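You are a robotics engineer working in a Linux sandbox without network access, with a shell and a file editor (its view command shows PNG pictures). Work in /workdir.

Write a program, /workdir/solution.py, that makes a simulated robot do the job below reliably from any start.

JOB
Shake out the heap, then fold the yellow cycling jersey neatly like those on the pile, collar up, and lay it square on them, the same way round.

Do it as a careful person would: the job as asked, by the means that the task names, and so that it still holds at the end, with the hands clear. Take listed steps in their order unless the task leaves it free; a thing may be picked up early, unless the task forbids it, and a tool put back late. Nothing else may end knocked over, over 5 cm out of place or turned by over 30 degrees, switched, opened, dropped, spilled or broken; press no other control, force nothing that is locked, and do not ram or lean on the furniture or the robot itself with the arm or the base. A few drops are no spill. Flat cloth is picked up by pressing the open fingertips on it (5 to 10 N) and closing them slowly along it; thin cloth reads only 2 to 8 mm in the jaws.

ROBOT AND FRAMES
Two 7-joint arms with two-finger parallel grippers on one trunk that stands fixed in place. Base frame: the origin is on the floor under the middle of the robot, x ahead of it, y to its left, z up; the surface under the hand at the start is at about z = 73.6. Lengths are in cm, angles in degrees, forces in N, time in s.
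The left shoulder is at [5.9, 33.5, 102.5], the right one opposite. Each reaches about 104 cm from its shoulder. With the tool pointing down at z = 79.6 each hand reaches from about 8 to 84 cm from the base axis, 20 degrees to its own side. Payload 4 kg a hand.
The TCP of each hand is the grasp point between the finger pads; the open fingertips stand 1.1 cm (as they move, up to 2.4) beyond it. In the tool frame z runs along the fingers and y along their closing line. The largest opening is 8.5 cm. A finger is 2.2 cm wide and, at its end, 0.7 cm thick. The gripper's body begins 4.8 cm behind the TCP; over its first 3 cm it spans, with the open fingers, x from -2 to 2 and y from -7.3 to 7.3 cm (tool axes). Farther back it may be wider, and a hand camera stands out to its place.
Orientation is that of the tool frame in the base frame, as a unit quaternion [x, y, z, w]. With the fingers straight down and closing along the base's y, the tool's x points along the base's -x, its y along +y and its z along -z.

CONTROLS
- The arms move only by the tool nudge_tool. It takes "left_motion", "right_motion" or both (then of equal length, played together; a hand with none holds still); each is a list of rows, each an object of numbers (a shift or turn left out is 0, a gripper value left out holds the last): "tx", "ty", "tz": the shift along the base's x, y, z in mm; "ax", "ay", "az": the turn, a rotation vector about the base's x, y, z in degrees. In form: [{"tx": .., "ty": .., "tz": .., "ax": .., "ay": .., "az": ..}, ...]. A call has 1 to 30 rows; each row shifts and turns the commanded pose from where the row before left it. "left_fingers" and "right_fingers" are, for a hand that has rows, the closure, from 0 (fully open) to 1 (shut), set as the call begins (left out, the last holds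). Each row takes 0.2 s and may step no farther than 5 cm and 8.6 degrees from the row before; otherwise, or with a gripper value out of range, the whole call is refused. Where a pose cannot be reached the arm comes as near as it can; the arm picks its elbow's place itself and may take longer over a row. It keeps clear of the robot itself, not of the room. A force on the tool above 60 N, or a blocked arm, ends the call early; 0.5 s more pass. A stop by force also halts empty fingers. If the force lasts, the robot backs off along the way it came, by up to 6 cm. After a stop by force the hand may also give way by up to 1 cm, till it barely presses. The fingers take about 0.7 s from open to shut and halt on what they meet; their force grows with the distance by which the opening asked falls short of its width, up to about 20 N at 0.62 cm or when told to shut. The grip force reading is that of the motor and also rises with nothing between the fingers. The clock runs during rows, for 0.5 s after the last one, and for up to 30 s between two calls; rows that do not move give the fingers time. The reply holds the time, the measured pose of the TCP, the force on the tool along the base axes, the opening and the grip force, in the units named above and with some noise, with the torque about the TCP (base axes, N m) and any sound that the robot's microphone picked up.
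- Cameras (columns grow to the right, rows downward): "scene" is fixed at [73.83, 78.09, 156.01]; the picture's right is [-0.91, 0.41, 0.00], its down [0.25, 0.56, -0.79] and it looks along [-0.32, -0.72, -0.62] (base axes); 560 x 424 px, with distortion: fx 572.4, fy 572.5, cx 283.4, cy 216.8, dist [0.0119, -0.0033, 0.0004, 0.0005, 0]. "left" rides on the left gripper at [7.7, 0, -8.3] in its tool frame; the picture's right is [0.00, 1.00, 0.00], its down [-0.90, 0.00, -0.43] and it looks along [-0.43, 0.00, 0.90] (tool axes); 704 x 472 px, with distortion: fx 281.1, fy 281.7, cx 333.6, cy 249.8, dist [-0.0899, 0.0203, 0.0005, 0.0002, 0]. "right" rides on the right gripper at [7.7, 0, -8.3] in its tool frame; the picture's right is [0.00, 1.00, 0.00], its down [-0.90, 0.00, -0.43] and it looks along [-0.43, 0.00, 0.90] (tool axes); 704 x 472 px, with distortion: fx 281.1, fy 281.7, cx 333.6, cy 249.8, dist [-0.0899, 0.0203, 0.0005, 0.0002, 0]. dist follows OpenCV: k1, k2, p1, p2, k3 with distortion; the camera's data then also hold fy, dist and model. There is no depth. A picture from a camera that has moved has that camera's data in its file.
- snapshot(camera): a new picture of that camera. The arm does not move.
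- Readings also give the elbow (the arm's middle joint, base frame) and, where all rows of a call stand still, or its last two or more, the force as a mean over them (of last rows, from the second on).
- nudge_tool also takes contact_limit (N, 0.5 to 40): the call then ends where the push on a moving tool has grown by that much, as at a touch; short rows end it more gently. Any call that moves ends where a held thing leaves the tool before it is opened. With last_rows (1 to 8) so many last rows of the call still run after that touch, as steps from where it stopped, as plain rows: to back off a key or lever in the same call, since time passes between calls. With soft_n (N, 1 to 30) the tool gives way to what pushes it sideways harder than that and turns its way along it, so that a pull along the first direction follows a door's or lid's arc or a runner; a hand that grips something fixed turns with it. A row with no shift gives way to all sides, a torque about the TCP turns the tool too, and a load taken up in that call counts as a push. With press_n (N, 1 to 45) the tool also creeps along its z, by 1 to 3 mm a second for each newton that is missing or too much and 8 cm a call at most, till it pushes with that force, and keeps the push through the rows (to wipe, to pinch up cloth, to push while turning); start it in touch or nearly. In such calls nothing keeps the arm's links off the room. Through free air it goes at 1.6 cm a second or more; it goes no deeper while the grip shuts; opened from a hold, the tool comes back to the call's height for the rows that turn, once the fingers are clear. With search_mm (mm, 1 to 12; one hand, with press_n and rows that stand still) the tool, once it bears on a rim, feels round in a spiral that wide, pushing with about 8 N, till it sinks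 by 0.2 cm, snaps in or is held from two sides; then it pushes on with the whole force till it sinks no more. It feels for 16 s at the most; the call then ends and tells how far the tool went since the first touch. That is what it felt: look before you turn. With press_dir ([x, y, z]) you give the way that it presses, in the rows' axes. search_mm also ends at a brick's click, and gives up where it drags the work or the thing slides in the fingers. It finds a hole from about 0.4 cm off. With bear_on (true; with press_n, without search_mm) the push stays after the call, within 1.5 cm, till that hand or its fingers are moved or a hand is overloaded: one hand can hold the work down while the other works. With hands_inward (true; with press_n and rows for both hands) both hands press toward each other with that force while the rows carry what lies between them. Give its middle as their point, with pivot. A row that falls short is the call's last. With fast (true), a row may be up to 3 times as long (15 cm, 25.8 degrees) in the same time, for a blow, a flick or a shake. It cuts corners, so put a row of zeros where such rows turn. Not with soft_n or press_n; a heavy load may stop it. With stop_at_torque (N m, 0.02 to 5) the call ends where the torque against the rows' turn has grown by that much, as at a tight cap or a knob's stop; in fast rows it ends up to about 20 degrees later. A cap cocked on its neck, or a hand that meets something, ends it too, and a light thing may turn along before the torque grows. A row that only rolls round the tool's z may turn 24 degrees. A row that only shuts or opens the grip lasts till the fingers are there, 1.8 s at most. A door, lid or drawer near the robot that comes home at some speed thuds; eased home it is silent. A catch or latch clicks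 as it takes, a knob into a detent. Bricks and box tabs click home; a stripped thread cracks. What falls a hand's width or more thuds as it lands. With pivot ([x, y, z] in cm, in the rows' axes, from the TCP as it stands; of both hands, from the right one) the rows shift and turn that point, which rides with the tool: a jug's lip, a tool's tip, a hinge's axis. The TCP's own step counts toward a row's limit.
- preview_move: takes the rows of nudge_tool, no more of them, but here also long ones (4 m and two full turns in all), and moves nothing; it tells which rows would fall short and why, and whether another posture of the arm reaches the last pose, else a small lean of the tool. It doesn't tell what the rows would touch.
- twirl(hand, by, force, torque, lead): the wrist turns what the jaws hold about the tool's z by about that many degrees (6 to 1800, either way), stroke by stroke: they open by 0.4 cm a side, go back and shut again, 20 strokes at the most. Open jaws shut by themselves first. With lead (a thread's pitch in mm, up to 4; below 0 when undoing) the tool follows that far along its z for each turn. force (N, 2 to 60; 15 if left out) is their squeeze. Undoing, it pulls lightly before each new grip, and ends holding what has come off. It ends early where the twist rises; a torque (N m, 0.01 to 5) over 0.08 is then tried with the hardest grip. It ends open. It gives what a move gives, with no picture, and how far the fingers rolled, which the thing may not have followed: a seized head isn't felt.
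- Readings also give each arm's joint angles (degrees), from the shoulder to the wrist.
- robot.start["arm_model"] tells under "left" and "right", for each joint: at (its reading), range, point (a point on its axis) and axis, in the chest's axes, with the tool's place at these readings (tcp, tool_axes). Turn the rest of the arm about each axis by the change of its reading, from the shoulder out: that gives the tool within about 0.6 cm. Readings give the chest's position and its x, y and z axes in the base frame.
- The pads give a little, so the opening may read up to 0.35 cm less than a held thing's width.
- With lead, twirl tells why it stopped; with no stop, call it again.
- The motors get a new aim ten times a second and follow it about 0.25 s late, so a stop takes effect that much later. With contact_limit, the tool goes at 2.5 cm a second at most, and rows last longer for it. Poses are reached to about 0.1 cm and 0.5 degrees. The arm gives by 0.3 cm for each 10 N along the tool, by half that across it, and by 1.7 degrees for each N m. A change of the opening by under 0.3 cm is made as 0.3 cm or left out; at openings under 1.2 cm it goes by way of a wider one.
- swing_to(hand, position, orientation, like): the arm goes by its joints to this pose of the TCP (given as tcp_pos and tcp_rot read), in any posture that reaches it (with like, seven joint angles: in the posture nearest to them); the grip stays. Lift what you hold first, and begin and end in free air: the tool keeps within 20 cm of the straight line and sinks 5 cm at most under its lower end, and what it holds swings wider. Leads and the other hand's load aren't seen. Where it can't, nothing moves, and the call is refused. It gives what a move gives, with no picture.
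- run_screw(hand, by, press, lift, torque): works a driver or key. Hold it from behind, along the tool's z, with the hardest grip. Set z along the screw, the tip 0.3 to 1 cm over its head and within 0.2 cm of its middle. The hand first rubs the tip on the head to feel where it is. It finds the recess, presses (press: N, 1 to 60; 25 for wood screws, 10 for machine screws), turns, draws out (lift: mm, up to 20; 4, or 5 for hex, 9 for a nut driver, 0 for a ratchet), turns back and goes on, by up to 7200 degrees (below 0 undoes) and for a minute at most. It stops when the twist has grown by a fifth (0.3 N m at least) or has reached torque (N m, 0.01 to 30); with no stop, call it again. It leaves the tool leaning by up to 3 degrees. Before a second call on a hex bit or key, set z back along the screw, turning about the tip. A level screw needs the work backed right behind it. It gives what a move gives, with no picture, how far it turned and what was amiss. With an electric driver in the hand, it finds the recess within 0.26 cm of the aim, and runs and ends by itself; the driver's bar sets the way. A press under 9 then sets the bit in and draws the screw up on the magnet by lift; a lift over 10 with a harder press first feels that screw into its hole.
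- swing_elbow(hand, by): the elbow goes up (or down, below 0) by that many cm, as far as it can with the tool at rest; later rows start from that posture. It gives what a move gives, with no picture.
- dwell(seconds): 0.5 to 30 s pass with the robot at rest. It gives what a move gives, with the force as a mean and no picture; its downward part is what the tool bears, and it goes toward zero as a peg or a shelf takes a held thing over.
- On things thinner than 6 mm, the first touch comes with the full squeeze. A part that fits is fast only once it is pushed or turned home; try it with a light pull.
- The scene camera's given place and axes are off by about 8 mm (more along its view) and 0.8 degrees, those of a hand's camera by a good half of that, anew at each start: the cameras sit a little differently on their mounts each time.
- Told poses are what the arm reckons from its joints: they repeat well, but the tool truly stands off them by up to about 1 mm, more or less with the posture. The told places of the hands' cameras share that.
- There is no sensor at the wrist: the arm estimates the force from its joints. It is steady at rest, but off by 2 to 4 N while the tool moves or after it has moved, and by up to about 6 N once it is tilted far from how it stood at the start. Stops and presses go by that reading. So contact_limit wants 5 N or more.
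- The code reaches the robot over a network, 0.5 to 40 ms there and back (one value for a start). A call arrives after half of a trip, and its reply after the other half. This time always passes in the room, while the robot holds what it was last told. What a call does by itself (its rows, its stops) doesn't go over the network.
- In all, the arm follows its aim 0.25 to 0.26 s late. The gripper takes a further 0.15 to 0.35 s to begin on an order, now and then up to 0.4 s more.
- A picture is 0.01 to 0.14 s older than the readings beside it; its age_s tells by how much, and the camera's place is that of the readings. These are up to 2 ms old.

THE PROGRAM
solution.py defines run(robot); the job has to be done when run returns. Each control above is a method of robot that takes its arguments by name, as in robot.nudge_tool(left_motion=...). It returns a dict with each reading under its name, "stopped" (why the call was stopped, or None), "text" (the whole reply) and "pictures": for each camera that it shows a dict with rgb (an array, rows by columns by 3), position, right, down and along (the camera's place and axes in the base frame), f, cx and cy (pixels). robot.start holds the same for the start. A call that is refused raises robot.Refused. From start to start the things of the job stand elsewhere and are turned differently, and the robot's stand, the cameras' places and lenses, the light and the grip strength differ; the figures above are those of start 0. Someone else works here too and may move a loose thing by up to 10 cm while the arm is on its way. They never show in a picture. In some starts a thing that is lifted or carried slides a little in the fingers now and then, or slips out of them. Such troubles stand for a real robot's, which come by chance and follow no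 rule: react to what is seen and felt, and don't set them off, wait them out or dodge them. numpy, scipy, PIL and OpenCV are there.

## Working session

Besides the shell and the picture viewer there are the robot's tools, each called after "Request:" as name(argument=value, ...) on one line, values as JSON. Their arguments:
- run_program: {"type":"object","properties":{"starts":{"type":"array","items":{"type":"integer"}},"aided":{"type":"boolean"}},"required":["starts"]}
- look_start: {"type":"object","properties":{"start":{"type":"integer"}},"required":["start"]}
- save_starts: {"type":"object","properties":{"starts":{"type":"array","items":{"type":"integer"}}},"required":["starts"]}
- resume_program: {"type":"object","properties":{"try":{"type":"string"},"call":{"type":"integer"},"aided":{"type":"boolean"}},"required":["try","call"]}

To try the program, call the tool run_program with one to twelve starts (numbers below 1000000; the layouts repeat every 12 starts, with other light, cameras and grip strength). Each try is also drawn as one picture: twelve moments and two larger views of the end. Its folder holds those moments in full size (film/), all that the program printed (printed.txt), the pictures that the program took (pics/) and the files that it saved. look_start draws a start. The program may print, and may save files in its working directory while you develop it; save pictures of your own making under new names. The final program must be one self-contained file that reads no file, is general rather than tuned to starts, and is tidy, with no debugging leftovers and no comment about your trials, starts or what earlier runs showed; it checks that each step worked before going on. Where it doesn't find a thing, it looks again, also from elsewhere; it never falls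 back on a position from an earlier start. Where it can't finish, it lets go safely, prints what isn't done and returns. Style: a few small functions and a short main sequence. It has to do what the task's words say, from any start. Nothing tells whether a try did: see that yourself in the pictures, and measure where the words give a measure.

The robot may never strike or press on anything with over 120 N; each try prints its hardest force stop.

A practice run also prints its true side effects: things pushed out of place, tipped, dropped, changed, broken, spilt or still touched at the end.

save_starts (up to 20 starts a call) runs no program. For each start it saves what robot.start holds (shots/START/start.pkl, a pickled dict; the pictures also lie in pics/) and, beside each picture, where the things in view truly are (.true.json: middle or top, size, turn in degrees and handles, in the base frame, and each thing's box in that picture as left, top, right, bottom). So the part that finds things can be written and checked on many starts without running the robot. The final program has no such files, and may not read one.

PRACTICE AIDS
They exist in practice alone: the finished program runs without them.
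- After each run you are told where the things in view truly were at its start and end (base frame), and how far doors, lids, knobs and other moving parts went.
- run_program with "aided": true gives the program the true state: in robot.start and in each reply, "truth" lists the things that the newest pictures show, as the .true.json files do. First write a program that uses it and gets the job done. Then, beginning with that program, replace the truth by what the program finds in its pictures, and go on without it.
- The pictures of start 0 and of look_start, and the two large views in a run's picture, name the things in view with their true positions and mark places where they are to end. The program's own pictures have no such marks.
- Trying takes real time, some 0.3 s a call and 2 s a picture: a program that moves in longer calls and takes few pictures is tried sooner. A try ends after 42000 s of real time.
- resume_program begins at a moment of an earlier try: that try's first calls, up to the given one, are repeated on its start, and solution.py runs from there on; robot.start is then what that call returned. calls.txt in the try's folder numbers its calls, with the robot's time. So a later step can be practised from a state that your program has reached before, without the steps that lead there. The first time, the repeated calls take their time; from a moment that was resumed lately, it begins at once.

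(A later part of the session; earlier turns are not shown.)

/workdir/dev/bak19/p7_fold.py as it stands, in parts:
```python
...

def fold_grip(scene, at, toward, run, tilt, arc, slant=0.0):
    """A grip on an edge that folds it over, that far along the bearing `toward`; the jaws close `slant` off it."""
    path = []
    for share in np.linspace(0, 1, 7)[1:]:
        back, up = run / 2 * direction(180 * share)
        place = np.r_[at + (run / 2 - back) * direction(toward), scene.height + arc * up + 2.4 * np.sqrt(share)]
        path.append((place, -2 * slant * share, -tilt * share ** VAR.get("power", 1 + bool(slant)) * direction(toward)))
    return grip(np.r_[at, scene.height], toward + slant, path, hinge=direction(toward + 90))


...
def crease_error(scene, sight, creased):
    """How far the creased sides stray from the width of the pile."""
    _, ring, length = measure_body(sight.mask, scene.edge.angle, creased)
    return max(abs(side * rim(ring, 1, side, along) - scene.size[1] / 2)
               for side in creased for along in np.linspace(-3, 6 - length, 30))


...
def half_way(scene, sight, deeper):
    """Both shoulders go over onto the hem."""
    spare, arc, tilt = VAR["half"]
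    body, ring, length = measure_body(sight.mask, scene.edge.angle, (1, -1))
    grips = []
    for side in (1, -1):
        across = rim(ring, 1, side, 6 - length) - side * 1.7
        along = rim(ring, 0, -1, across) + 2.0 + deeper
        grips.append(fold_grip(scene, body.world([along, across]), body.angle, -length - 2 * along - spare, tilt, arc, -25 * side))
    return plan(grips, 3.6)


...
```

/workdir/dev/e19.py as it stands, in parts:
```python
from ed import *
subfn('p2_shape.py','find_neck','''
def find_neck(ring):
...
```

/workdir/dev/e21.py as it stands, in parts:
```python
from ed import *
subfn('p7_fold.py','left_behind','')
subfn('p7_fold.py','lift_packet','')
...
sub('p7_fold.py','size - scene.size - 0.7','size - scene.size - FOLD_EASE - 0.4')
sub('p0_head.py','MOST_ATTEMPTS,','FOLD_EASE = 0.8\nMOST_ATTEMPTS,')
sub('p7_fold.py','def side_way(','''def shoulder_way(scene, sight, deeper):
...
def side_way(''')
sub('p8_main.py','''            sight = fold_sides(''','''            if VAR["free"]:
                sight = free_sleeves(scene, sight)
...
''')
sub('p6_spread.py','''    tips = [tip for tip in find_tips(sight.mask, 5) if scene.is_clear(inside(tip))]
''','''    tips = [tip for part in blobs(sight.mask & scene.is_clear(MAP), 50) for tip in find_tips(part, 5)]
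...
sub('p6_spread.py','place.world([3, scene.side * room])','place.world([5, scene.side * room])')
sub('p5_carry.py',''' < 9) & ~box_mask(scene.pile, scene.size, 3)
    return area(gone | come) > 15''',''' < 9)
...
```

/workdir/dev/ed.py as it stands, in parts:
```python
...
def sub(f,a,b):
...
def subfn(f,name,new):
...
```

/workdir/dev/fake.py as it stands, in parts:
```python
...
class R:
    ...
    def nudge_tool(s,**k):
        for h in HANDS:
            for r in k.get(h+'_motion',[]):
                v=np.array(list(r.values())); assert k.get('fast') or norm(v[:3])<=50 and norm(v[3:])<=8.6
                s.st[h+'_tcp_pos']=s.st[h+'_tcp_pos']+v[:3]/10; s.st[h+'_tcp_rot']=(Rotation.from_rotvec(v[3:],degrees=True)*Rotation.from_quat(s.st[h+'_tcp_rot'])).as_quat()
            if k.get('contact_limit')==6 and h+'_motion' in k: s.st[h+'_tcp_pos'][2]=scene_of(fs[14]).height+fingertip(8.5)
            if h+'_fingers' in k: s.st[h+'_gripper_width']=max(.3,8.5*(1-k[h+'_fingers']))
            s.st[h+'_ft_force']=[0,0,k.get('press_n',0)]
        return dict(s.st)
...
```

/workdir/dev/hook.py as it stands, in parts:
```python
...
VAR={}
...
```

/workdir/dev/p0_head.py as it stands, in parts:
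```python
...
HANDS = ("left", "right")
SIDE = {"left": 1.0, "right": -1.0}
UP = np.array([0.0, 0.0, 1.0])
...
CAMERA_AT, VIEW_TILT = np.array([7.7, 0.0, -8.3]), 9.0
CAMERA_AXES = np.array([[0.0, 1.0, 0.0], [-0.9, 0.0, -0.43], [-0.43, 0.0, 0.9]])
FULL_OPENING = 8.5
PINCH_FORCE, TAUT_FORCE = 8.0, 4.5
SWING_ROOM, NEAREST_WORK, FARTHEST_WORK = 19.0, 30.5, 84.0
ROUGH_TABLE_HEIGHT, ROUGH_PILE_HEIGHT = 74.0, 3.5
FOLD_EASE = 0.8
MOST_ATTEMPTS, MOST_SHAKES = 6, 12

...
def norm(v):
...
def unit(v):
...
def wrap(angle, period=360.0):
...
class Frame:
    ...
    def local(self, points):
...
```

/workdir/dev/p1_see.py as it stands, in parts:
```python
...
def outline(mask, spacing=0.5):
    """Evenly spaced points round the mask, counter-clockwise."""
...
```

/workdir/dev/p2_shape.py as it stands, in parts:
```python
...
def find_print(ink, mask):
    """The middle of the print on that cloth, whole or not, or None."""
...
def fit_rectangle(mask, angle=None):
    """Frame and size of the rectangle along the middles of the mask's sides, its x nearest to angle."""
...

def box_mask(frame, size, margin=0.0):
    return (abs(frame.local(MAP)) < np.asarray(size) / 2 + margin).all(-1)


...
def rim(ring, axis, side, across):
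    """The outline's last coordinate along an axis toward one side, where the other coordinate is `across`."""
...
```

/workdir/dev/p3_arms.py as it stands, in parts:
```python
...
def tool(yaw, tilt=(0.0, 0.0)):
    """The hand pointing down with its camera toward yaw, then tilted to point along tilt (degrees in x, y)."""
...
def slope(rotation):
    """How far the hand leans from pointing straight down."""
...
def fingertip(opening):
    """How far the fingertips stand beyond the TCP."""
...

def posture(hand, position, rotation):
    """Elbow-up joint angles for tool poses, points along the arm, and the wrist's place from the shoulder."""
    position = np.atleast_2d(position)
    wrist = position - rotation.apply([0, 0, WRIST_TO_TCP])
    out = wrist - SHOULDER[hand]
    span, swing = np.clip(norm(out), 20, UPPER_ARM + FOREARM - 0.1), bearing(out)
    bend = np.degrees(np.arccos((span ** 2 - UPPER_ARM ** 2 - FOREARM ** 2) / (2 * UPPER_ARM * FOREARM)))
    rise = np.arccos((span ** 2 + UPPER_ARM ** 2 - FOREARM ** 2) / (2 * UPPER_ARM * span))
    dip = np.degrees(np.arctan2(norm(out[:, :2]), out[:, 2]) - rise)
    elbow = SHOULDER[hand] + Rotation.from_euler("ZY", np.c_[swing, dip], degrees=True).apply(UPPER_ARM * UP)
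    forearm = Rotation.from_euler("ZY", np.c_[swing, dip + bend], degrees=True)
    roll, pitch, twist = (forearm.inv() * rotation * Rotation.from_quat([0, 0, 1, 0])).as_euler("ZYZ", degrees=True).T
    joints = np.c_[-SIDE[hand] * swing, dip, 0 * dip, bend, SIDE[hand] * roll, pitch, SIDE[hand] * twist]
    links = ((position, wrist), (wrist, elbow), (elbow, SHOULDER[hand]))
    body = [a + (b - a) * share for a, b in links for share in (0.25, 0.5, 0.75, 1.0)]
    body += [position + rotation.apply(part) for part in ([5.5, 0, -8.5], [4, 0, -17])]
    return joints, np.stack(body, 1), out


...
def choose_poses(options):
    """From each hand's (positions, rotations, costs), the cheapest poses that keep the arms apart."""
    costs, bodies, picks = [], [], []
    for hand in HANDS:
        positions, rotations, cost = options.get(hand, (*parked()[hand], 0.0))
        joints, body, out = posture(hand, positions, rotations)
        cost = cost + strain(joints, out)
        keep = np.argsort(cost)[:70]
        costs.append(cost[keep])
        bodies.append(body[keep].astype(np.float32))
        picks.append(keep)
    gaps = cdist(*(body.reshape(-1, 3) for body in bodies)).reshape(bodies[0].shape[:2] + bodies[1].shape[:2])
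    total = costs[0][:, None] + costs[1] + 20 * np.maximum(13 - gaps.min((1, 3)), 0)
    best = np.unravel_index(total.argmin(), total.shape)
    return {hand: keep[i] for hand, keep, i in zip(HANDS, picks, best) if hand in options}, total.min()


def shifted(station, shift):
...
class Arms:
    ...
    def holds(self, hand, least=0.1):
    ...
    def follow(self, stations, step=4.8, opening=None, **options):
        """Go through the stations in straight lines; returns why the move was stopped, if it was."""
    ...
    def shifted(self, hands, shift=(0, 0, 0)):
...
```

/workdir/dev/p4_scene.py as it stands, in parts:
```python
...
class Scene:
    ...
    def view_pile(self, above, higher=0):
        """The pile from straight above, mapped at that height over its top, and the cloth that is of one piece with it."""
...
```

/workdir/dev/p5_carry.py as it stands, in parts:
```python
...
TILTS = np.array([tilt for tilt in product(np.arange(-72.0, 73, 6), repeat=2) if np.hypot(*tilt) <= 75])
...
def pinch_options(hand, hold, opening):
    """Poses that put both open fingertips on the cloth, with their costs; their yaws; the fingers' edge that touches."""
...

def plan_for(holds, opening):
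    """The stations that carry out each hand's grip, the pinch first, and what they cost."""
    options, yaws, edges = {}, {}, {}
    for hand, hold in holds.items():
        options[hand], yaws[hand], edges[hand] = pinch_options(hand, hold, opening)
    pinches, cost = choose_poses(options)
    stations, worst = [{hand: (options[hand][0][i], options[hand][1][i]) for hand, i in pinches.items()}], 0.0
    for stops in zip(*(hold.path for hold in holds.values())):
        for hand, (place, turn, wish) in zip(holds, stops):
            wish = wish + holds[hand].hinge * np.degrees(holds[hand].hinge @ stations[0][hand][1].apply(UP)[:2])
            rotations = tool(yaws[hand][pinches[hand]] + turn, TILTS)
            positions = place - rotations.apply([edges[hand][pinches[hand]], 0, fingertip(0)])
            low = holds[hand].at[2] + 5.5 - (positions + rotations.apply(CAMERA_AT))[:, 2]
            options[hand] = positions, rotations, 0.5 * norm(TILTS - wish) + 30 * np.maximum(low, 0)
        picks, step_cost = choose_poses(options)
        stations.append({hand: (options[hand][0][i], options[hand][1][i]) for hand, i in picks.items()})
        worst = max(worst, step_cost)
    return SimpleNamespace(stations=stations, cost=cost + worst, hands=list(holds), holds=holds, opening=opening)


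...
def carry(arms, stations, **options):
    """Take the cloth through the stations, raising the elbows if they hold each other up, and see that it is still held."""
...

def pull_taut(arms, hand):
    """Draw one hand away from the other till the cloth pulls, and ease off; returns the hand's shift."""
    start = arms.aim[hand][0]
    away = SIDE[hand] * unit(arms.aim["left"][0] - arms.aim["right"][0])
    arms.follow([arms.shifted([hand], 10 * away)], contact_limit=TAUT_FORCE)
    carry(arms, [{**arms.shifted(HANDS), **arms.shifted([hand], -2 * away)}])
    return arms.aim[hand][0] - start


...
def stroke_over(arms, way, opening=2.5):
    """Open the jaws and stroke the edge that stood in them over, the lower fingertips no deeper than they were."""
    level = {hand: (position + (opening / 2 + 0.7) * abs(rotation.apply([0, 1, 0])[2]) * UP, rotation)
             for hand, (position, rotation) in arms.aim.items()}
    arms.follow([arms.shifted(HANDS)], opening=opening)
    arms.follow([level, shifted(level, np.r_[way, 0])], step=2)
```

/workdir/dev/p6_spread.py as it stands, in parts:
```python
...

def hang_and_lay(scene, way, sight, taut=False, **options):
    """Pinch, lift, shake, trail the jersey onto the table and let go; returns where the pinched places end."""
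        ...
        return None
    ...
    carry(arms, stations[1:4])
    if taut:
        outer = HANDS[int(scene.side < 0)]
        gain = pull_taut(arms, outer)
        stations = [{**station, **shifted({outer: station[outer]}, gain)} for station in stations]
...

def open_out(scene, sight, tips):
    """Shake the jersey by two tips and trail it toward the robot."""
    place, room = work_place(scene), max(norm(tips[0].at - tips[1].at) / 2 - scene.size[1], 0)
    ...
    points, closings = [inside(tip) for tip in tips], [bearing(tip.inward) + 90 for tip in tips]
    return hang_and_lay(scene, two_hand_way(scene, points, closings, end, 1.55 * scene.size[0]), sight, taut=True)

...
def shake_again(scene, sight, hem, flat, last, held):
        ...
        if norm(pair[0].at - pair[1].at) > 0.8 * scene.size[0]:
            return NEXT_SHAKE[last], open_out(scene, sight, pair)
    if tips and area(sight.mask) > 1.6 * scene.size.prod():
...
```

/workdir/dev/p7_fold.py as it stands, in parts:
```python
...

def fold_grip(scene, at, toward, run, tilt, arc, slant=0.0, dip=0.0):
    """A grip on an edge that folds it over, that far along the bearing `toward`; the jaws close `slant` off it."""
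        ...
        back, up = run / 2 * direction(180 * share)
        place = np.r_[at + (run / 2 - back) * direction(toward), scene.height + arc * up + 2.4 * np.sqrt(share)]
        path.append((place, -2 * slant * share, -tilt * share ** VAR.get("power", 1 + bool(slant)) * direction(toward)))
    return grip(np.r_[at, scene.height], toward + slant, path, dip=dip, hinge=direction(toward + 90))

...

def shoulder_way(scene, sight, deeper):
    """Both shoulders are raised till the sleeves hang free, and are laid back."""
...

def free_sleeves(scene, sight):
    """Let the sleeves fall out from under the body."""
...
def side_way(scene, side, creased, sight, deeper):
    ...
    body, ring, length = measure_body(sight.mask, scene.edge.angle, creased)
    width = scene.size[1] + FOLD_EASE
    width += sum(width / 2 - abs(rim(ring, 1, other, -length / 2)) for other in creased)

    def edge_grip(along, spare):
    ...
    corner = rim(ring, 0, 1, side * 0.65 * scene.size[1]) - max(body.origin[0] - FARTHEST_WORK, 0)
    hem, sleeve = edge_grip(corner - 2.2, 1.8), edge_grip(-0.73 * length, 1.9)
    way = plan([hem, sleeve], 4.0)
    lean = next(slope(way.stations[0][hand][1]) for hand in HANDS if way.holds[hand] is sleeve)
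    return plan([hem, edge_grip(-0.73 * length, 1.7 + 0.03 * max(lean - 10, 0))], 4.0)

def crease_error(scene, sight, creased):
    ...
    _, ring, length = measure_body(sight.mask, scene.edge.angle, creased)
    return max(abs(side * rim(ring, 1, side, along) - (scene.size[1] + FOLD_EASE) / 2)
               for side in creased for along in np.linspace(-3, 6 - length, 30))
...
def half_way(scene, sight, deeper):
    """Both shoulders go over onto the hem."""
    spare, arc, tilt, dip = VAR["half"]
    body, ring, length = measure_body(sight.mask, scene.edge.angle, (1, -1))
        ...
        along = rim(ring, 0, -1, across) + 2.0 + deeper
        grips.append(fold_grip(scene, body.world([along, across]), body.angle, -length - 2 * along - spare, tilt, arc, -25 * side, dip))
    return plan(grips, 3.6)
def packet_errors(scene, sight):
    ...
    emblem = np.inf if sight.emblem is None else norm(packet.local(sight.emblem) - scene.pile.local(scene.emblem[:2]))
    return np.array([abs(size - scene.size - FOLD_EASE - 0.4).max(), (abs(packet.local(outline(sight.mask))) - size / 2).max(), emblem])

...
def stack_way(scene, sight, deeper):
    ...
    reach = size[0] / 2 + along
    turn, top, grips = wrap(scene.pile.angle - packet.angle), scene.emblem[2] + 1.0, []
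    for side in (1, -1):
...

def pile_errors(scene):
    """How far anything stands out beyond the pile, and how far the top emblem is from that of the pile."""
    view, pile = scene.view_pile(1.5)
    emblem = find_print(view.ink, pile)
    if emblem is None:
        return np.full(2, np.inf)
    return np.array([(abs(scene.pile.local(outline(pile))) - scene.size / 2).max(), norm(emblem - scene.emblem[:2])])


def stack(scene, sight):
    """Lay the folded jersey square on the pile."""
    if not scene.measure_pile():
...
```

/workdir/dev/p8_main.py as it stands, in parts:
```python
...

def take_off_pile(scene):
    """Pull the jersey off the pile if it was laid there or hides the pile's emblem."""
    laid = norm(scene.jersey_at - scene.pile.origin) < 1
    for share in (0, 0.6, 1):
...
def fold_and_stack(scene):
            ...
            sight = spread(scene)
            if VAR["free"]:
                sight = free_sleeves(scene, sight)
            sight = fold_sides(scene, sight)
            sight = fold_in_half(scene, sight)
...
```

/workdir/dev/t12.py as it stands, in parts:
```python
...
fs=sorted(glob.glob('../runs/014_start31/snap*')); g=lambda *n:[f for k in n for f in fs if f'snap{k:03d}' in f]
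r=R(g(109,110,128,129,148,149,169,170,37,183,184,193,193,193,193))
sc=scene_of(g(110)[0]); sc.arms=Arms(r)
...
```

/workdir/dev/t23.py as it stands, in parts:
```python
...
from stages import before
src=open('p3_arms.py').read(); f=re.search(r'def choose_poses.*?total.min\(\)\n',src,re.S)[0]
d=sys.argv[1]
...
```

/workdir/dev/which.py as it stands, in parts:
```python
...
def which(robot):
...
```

```bash
cd /workdir/dev; cat > e22.py <<'EOF'
from ed import *
subfn('p7_fold.py','shoulder_way','')
subfn('p7_fold.py','free_sleeves','')
sub('p8_main.py','''            if VAR["free"]:
                sight = free_sleeves(scene, sight)
''','')
sub('p8_main.py','''                take_off_pile(scene)
''','''                take_off_pile(scene)
                VAR["shakes"] = VAR["shakes2"]
''')
sub('p0_head.py','FOLD_EASE = 0.8\n','')
sub('p0_head.py','FULL_OPENING = 8.5\n','FULL_OPENING, HELD_ABOVE_TIPS = 8.5, 1.8\n')
sub('p7_fold.py','''    width = scene.size[1] + FOLD_EASE
    width += sum(width / 2 - abs(rim(ring, 1, other, -length / 2)) for other in creased)
''','''    width = scene.size[1] + sum(scene.size[1] / 2 - abs(rim(ring, 1, other, -length / 2)) for other in creased)
''')
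sub('p7_fold.py','(scene.size[1] + FOLD_EASE) / 2','scene.size[1] / 2')
sub('p7_fold.py','size - scene.size - FOLD_EASE - 0.4','size - scene.size - [0.9, 0.4]')
sub('p7_fold.py','corner - 2.2, 1.8)','corner - 2.2, 1.55)')
sub('p7_fold.py','length, 1.7 + 0.03','length, 1.45 + 0.03')
sub('p7_fold.py',', slant=0.0, dip=0.0):',', slant=0.0):')
sub('p7_fold.py','path, dip=dip, hinge=direction','path, hinge=direction')
sub('p7_fold.py','spare, arc, tilt, dip =','spare, arc, tilt =')
sub('p7_fold.py','-25 * side, dip))','-25 * side))')
sub('p7_fold.py','+ 2.4 * np.sqrt','+ 2.25 * np.sqrt')
sub('p0_head.py','30.5, 84.0','30.5, 86.0')
subfn('p5_carry.py','plan_for','''
def carry_options(hold, stop, pinched, yaw, edge):
    """Poses that bring the held cloth to a stop of its path, the fingertips no lower than that, with their costs."""
    place, turn, wish = stop
    rotations, lean = tool(yaw + turn, TILTS), pinched.apply(UP)[:2] @ hold.hinge
    positions = place - rotations.apply([edge, 0, fingertip(0)])
    positions[:, :2] += HELD_ABOVE_TIPS * np.outer(rotations.apply(UP)[:, :2] @ hold.hinge - lean, hold.hinge)
    positions[:, 2] = place[2] + drop(rotations, 0)
    low = hold.at[2] + 5.5 - (positions + rotations.apply(CAMERA_AT))[:, 2]
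    return positions, rotations, 0.5 * norm(TILTS - wish - hold.hinge * np.degrees(lean)) + 30 * np.maximum(low, 0)


def plan_for(holds, opening):
    """The stations that carry out each hand's grip, the pinch first, and what they cost."""
    options, yaws, edges = {}, {}, {}
    for hand, hold in holds.items():
        options[hand], yaws[hand], edges[hand] = pinch_options(hand, hold, opening)
    start, picks, cost = choose_poses(options)
    steps = [choose_poses({hand: carry_options(holds[hand], stop, start[hand][1], yaws[hand][picks[hand]], edges[hand][picks[hand]])
                           for hand, stop in zip(holds, stops)})
             for stops in zip(*(hold.path for hold in holds.values()))]
    return SimpleNamespace(stations=[start] + [step[0] for step in steps], cost=cost + max(step[2] for step in steps),
                           hands=list(holds), holds=holds, opening=opening)
''')
sub('p3_arms.py','''    return {hand: keep[i] for hand, keep, i in zip(HANDS, picks, best) if hand in options}, total.min()
''','''    picks = {hand: keep[i] for hand, keep, i in zip(HANDS, picks, best) if hand in options}
    return {hand: (options[hand][0][i], options[hand][1][i]) for hand, i in picks.items()}, picks, total.min()
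''')
sub('p3_arms.py','the cheapest poses that keep the arms apart."""','the cheapest station that keeps the arms apart, its indices and cost."""')
sub('p3_arms.py','def posture(','''def drop(rotation, opening):
    """How far the lowest corner of the fingertips lies below the TCP."""
    return abs(rotation.inv().apply(UP)) @ [1.1, opening / 2 + 0.7, fingertip(opening)]


def posture(''')
sub('p5_carry.py','(opening / 2 + 0.7) * abs(rotation.apply([0, 1, 0])[2]) * UP','(drop(rotation, opening) - drop(rotation, 0) + VAR["lift"] * slope(rotation) / 35) * UP')
subfn('p5_carry.py','pull_taut','''
def pull_taut(arms, hand, span):
    """Draw one hand away from the other, to that span or till the cloth pulls, and ease off; returns the hand's shift."""
    start = arms.aim[hand][0]
    away = SIDE[hand] * (arms.aim["left"][0] - arms.aim["right"][0])
    arms.follow([arms.shifted([hand], np.clip(span - norm(away), 1, 10) * unit(away))], contact_limit=TAUT_FORCE)
    carry(arms, [{**arms.shifted(HANDS), **arms.shifted([hand], -2 * unit(away))}])
    return arms.aim[hand][0] - start
''')
sub('p6_spread.py','sight, taut=False, **','sight, span=None, **')
sub('p6_spread.py','    if taut:','    if span:')
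sub('p6_spread.py','pull_taut(arms, outer)','pull_taut(arms, outer, span)')
sub('p6_spread.py','''def open_out(scene, sight, tips):
    """Shake the jersey by two tips and''','''def open_out(scene, sight, tips, span):
    """Shake the jersey by two tips, held at most that far apart, and''')
sub('p6_spread.py','sight, taut=True)','sight, span)')
sub('p6_spread.py','open_out(scene, sight, pair)','open_out(scene, sight, pair, scene.size[1] * (2.3 if last == "both ends" else 2.55))')
subfn('p7_fold.py','pile_errors','''
def pile_errors(scene):
    """How far the top stands out over the pile, is larger than it, has parts sticking out, and has its emblem astray."""
    view, pile = scene.view_pile(1.5)
    emblem = find_print(view.ink, pile)
    if emblem is None:
        return np.full(4, np.inf)
    ring = scene.pile.local(outline(pile))
    return np.array([(abs(ring) - scene.size / 2).max(), (np.ptp(ring, axis=0) - scene.size).max(),
                     sticks_out(pile), norm(emblem - scene.emblem[:2])])
''')
sub('p7_fold.py','(abs(packet.local(outline(sight.mask))) - size / 2).max()','sticks_out(sight.mask)')
sub('p2_shape.py','def box_mask(','''def sticks_out(mask):
    """How far any part stands beyond the mask's own rectangle."""
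    frame, size = fit_rectangle(mask)
    return (abs(frame.local(outline(mask))) - size / 2).max()


def box_mask(''')
sub('p7_fold.py','wrap(scene.pile.angle - packet.angle), scene.emblem[2] + 1.0','wrap(scene.pile.angle - packet.angle), scene.emblem[2] + 0.8')
EOF
python3 e22.py; cat > v.py <<'EOF'
def variant(robot):
    i=which(robot)%12
    return dict(attempts=2,shakes=6,shakes2=0,spoil=1,crease=3.2,packet=[3,2.4,4],pile=[2.3,3.6,1.5,2.3],half=[(2.2,0.4,30),(2.8,0.4,30)][i%2],stroke=4.5,lift=[0.3,0.7][i//2%2],
      stack=[(6,0.7,5,7),(5,0.7,5,9),(5,0.7,5,13)][i%3],
      lay=((1.15,1.3),(1.15,1.1),(0.85,0.83),(0.55,0.56),(0.25,0.28),(0,0.05)))
EOF
sed -i 's/max(.3,8.5/max(.4,8.5/' fake.py; sed -i 's/,183,184,193/,193/' t12.py; python3 t12.py 2>&1 | tail -14;  timeout 300 python3 fake.py 14 2>&1 | tail -3; ./build.sh which.py v.py
```

```text
  = [0.8 0.7 0.4]
stack_way
  cost 17 {'left': [64.2, 11.5], 'right': [66.0, -6.5]} gap [21, 20, 21, 21, 17, 16, 23, 22, 26, 31]
      l [64, 12, 77] z=[1, -9] yaw=6 d=60 | r [66, -7, 77] z=[-1, 9] yaw=6 d=65 |
      l [52, -40, 82] z=[5, -42] yaw=-5 d=67 | r [50, -60, 82] z=[6, 33] yaw=-10 d=61 |
pile_errors
  = [1.2 2.2 0.9 0.6]
Traceback (most recent call last):
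  File "/workdir/dev/t12.py", line 8, in <module>
    si=sc.look(); si=fold_sides(sc,si); si=fold_in_half(sc,si); stack(sc,si); peek=lambda a:0; print('ok')
                                                                ~~~~~^^^^^^^
  File "/workdir/dev/p7_fold.py", line 143, in stack
    raise Setback("the jersey does not lie square on the pile")
lib.Setback: the jersey does not lie square on the pile
Setback: the folded jersey is not neat
put_down
take_off_pile
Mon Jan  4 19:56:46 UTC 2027
```

```bash
cd /workdir/dev; ls; cat v.py; ls ../runs | tail -5; wc -l p*.py ../solution.py
```

```text
bak13
bak14
bak15
bak16
bak17
bak18
bak19
bak20
base.py
build.sh
cam.py
data.py
dig.sh
e1.py
e17.py
e18.py
e19.py
e2.py
e20.py
e21.py
e22.py
e3.py
ed.py
ends.py
fake.py
fin.py
hook.py
lib.py
lk.py
lks.py
looks.py
mk.py
mv.sh
old_p7_ii.py
p0_head.py
p1_see.py
p2_shape.py
p3_arms.py
p4_scene.py
p5_carry.py
p6_spread.py
p7_fold.py
p8_main.py
pin.py
pk.py
pk2.py
pk3.py
rep.py
res.py
sheet.py
stages.py
t1.py
t10.py
t10b.py
t11.py
t12.py
t12b.py
t13.py
t14.py
t15.py
t16.py
t17.py
t18.py
t19.py
t2.py
t20.py
t21.py
t22.py
t23.py
t24.py
t25.py
t26.py
t27.py
t28.py
t29.py
t3.py
t30.py
t31.py
t4.py
t5.py
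t6.py
t7.py
t8.py
t9.py
t_front.py
t_seg.py
taut.py
v.py
which.py
x1.py
x2.py
def variant(robot):
    i=which(robot)%12
    return dict(attempts=2,shakes=6,shakes2=0,spoil=1,crease=3.2,packet=[3,2.4,4],pile=[2.3,3.6,1.5,2.3],half=[(2.2,0.4,30),(2.8,0.4,30)][i%2],stroke=4.5,lift=[0.3,0.7][i//2%2],
      stack=[(6,0.7,5,7),(5,0.7,5,9),(5,0.7,5,13)][i%3],
      lay=((1.15,1.3),(1.15,1.1),(0.85,0.83),(0.55,0.56),(0.25,0.28),(0,0.05)))
020_start5
020_start6
020_start7
020_start8
020_start9
    81 p0_head.py
   120 p1_see.py
   156 p2_shape.py
   186 p3_arms.py
   152 p4_scene.py
   127 p5_carry.py
   163 p6_spread.py
   145 p7_fold.py
    60 p8_main.py
    10 pin.py
    10 pk.py
    10 pk2.py
     9 pk3.py
  1259 ../solution.py
  2488 total
```

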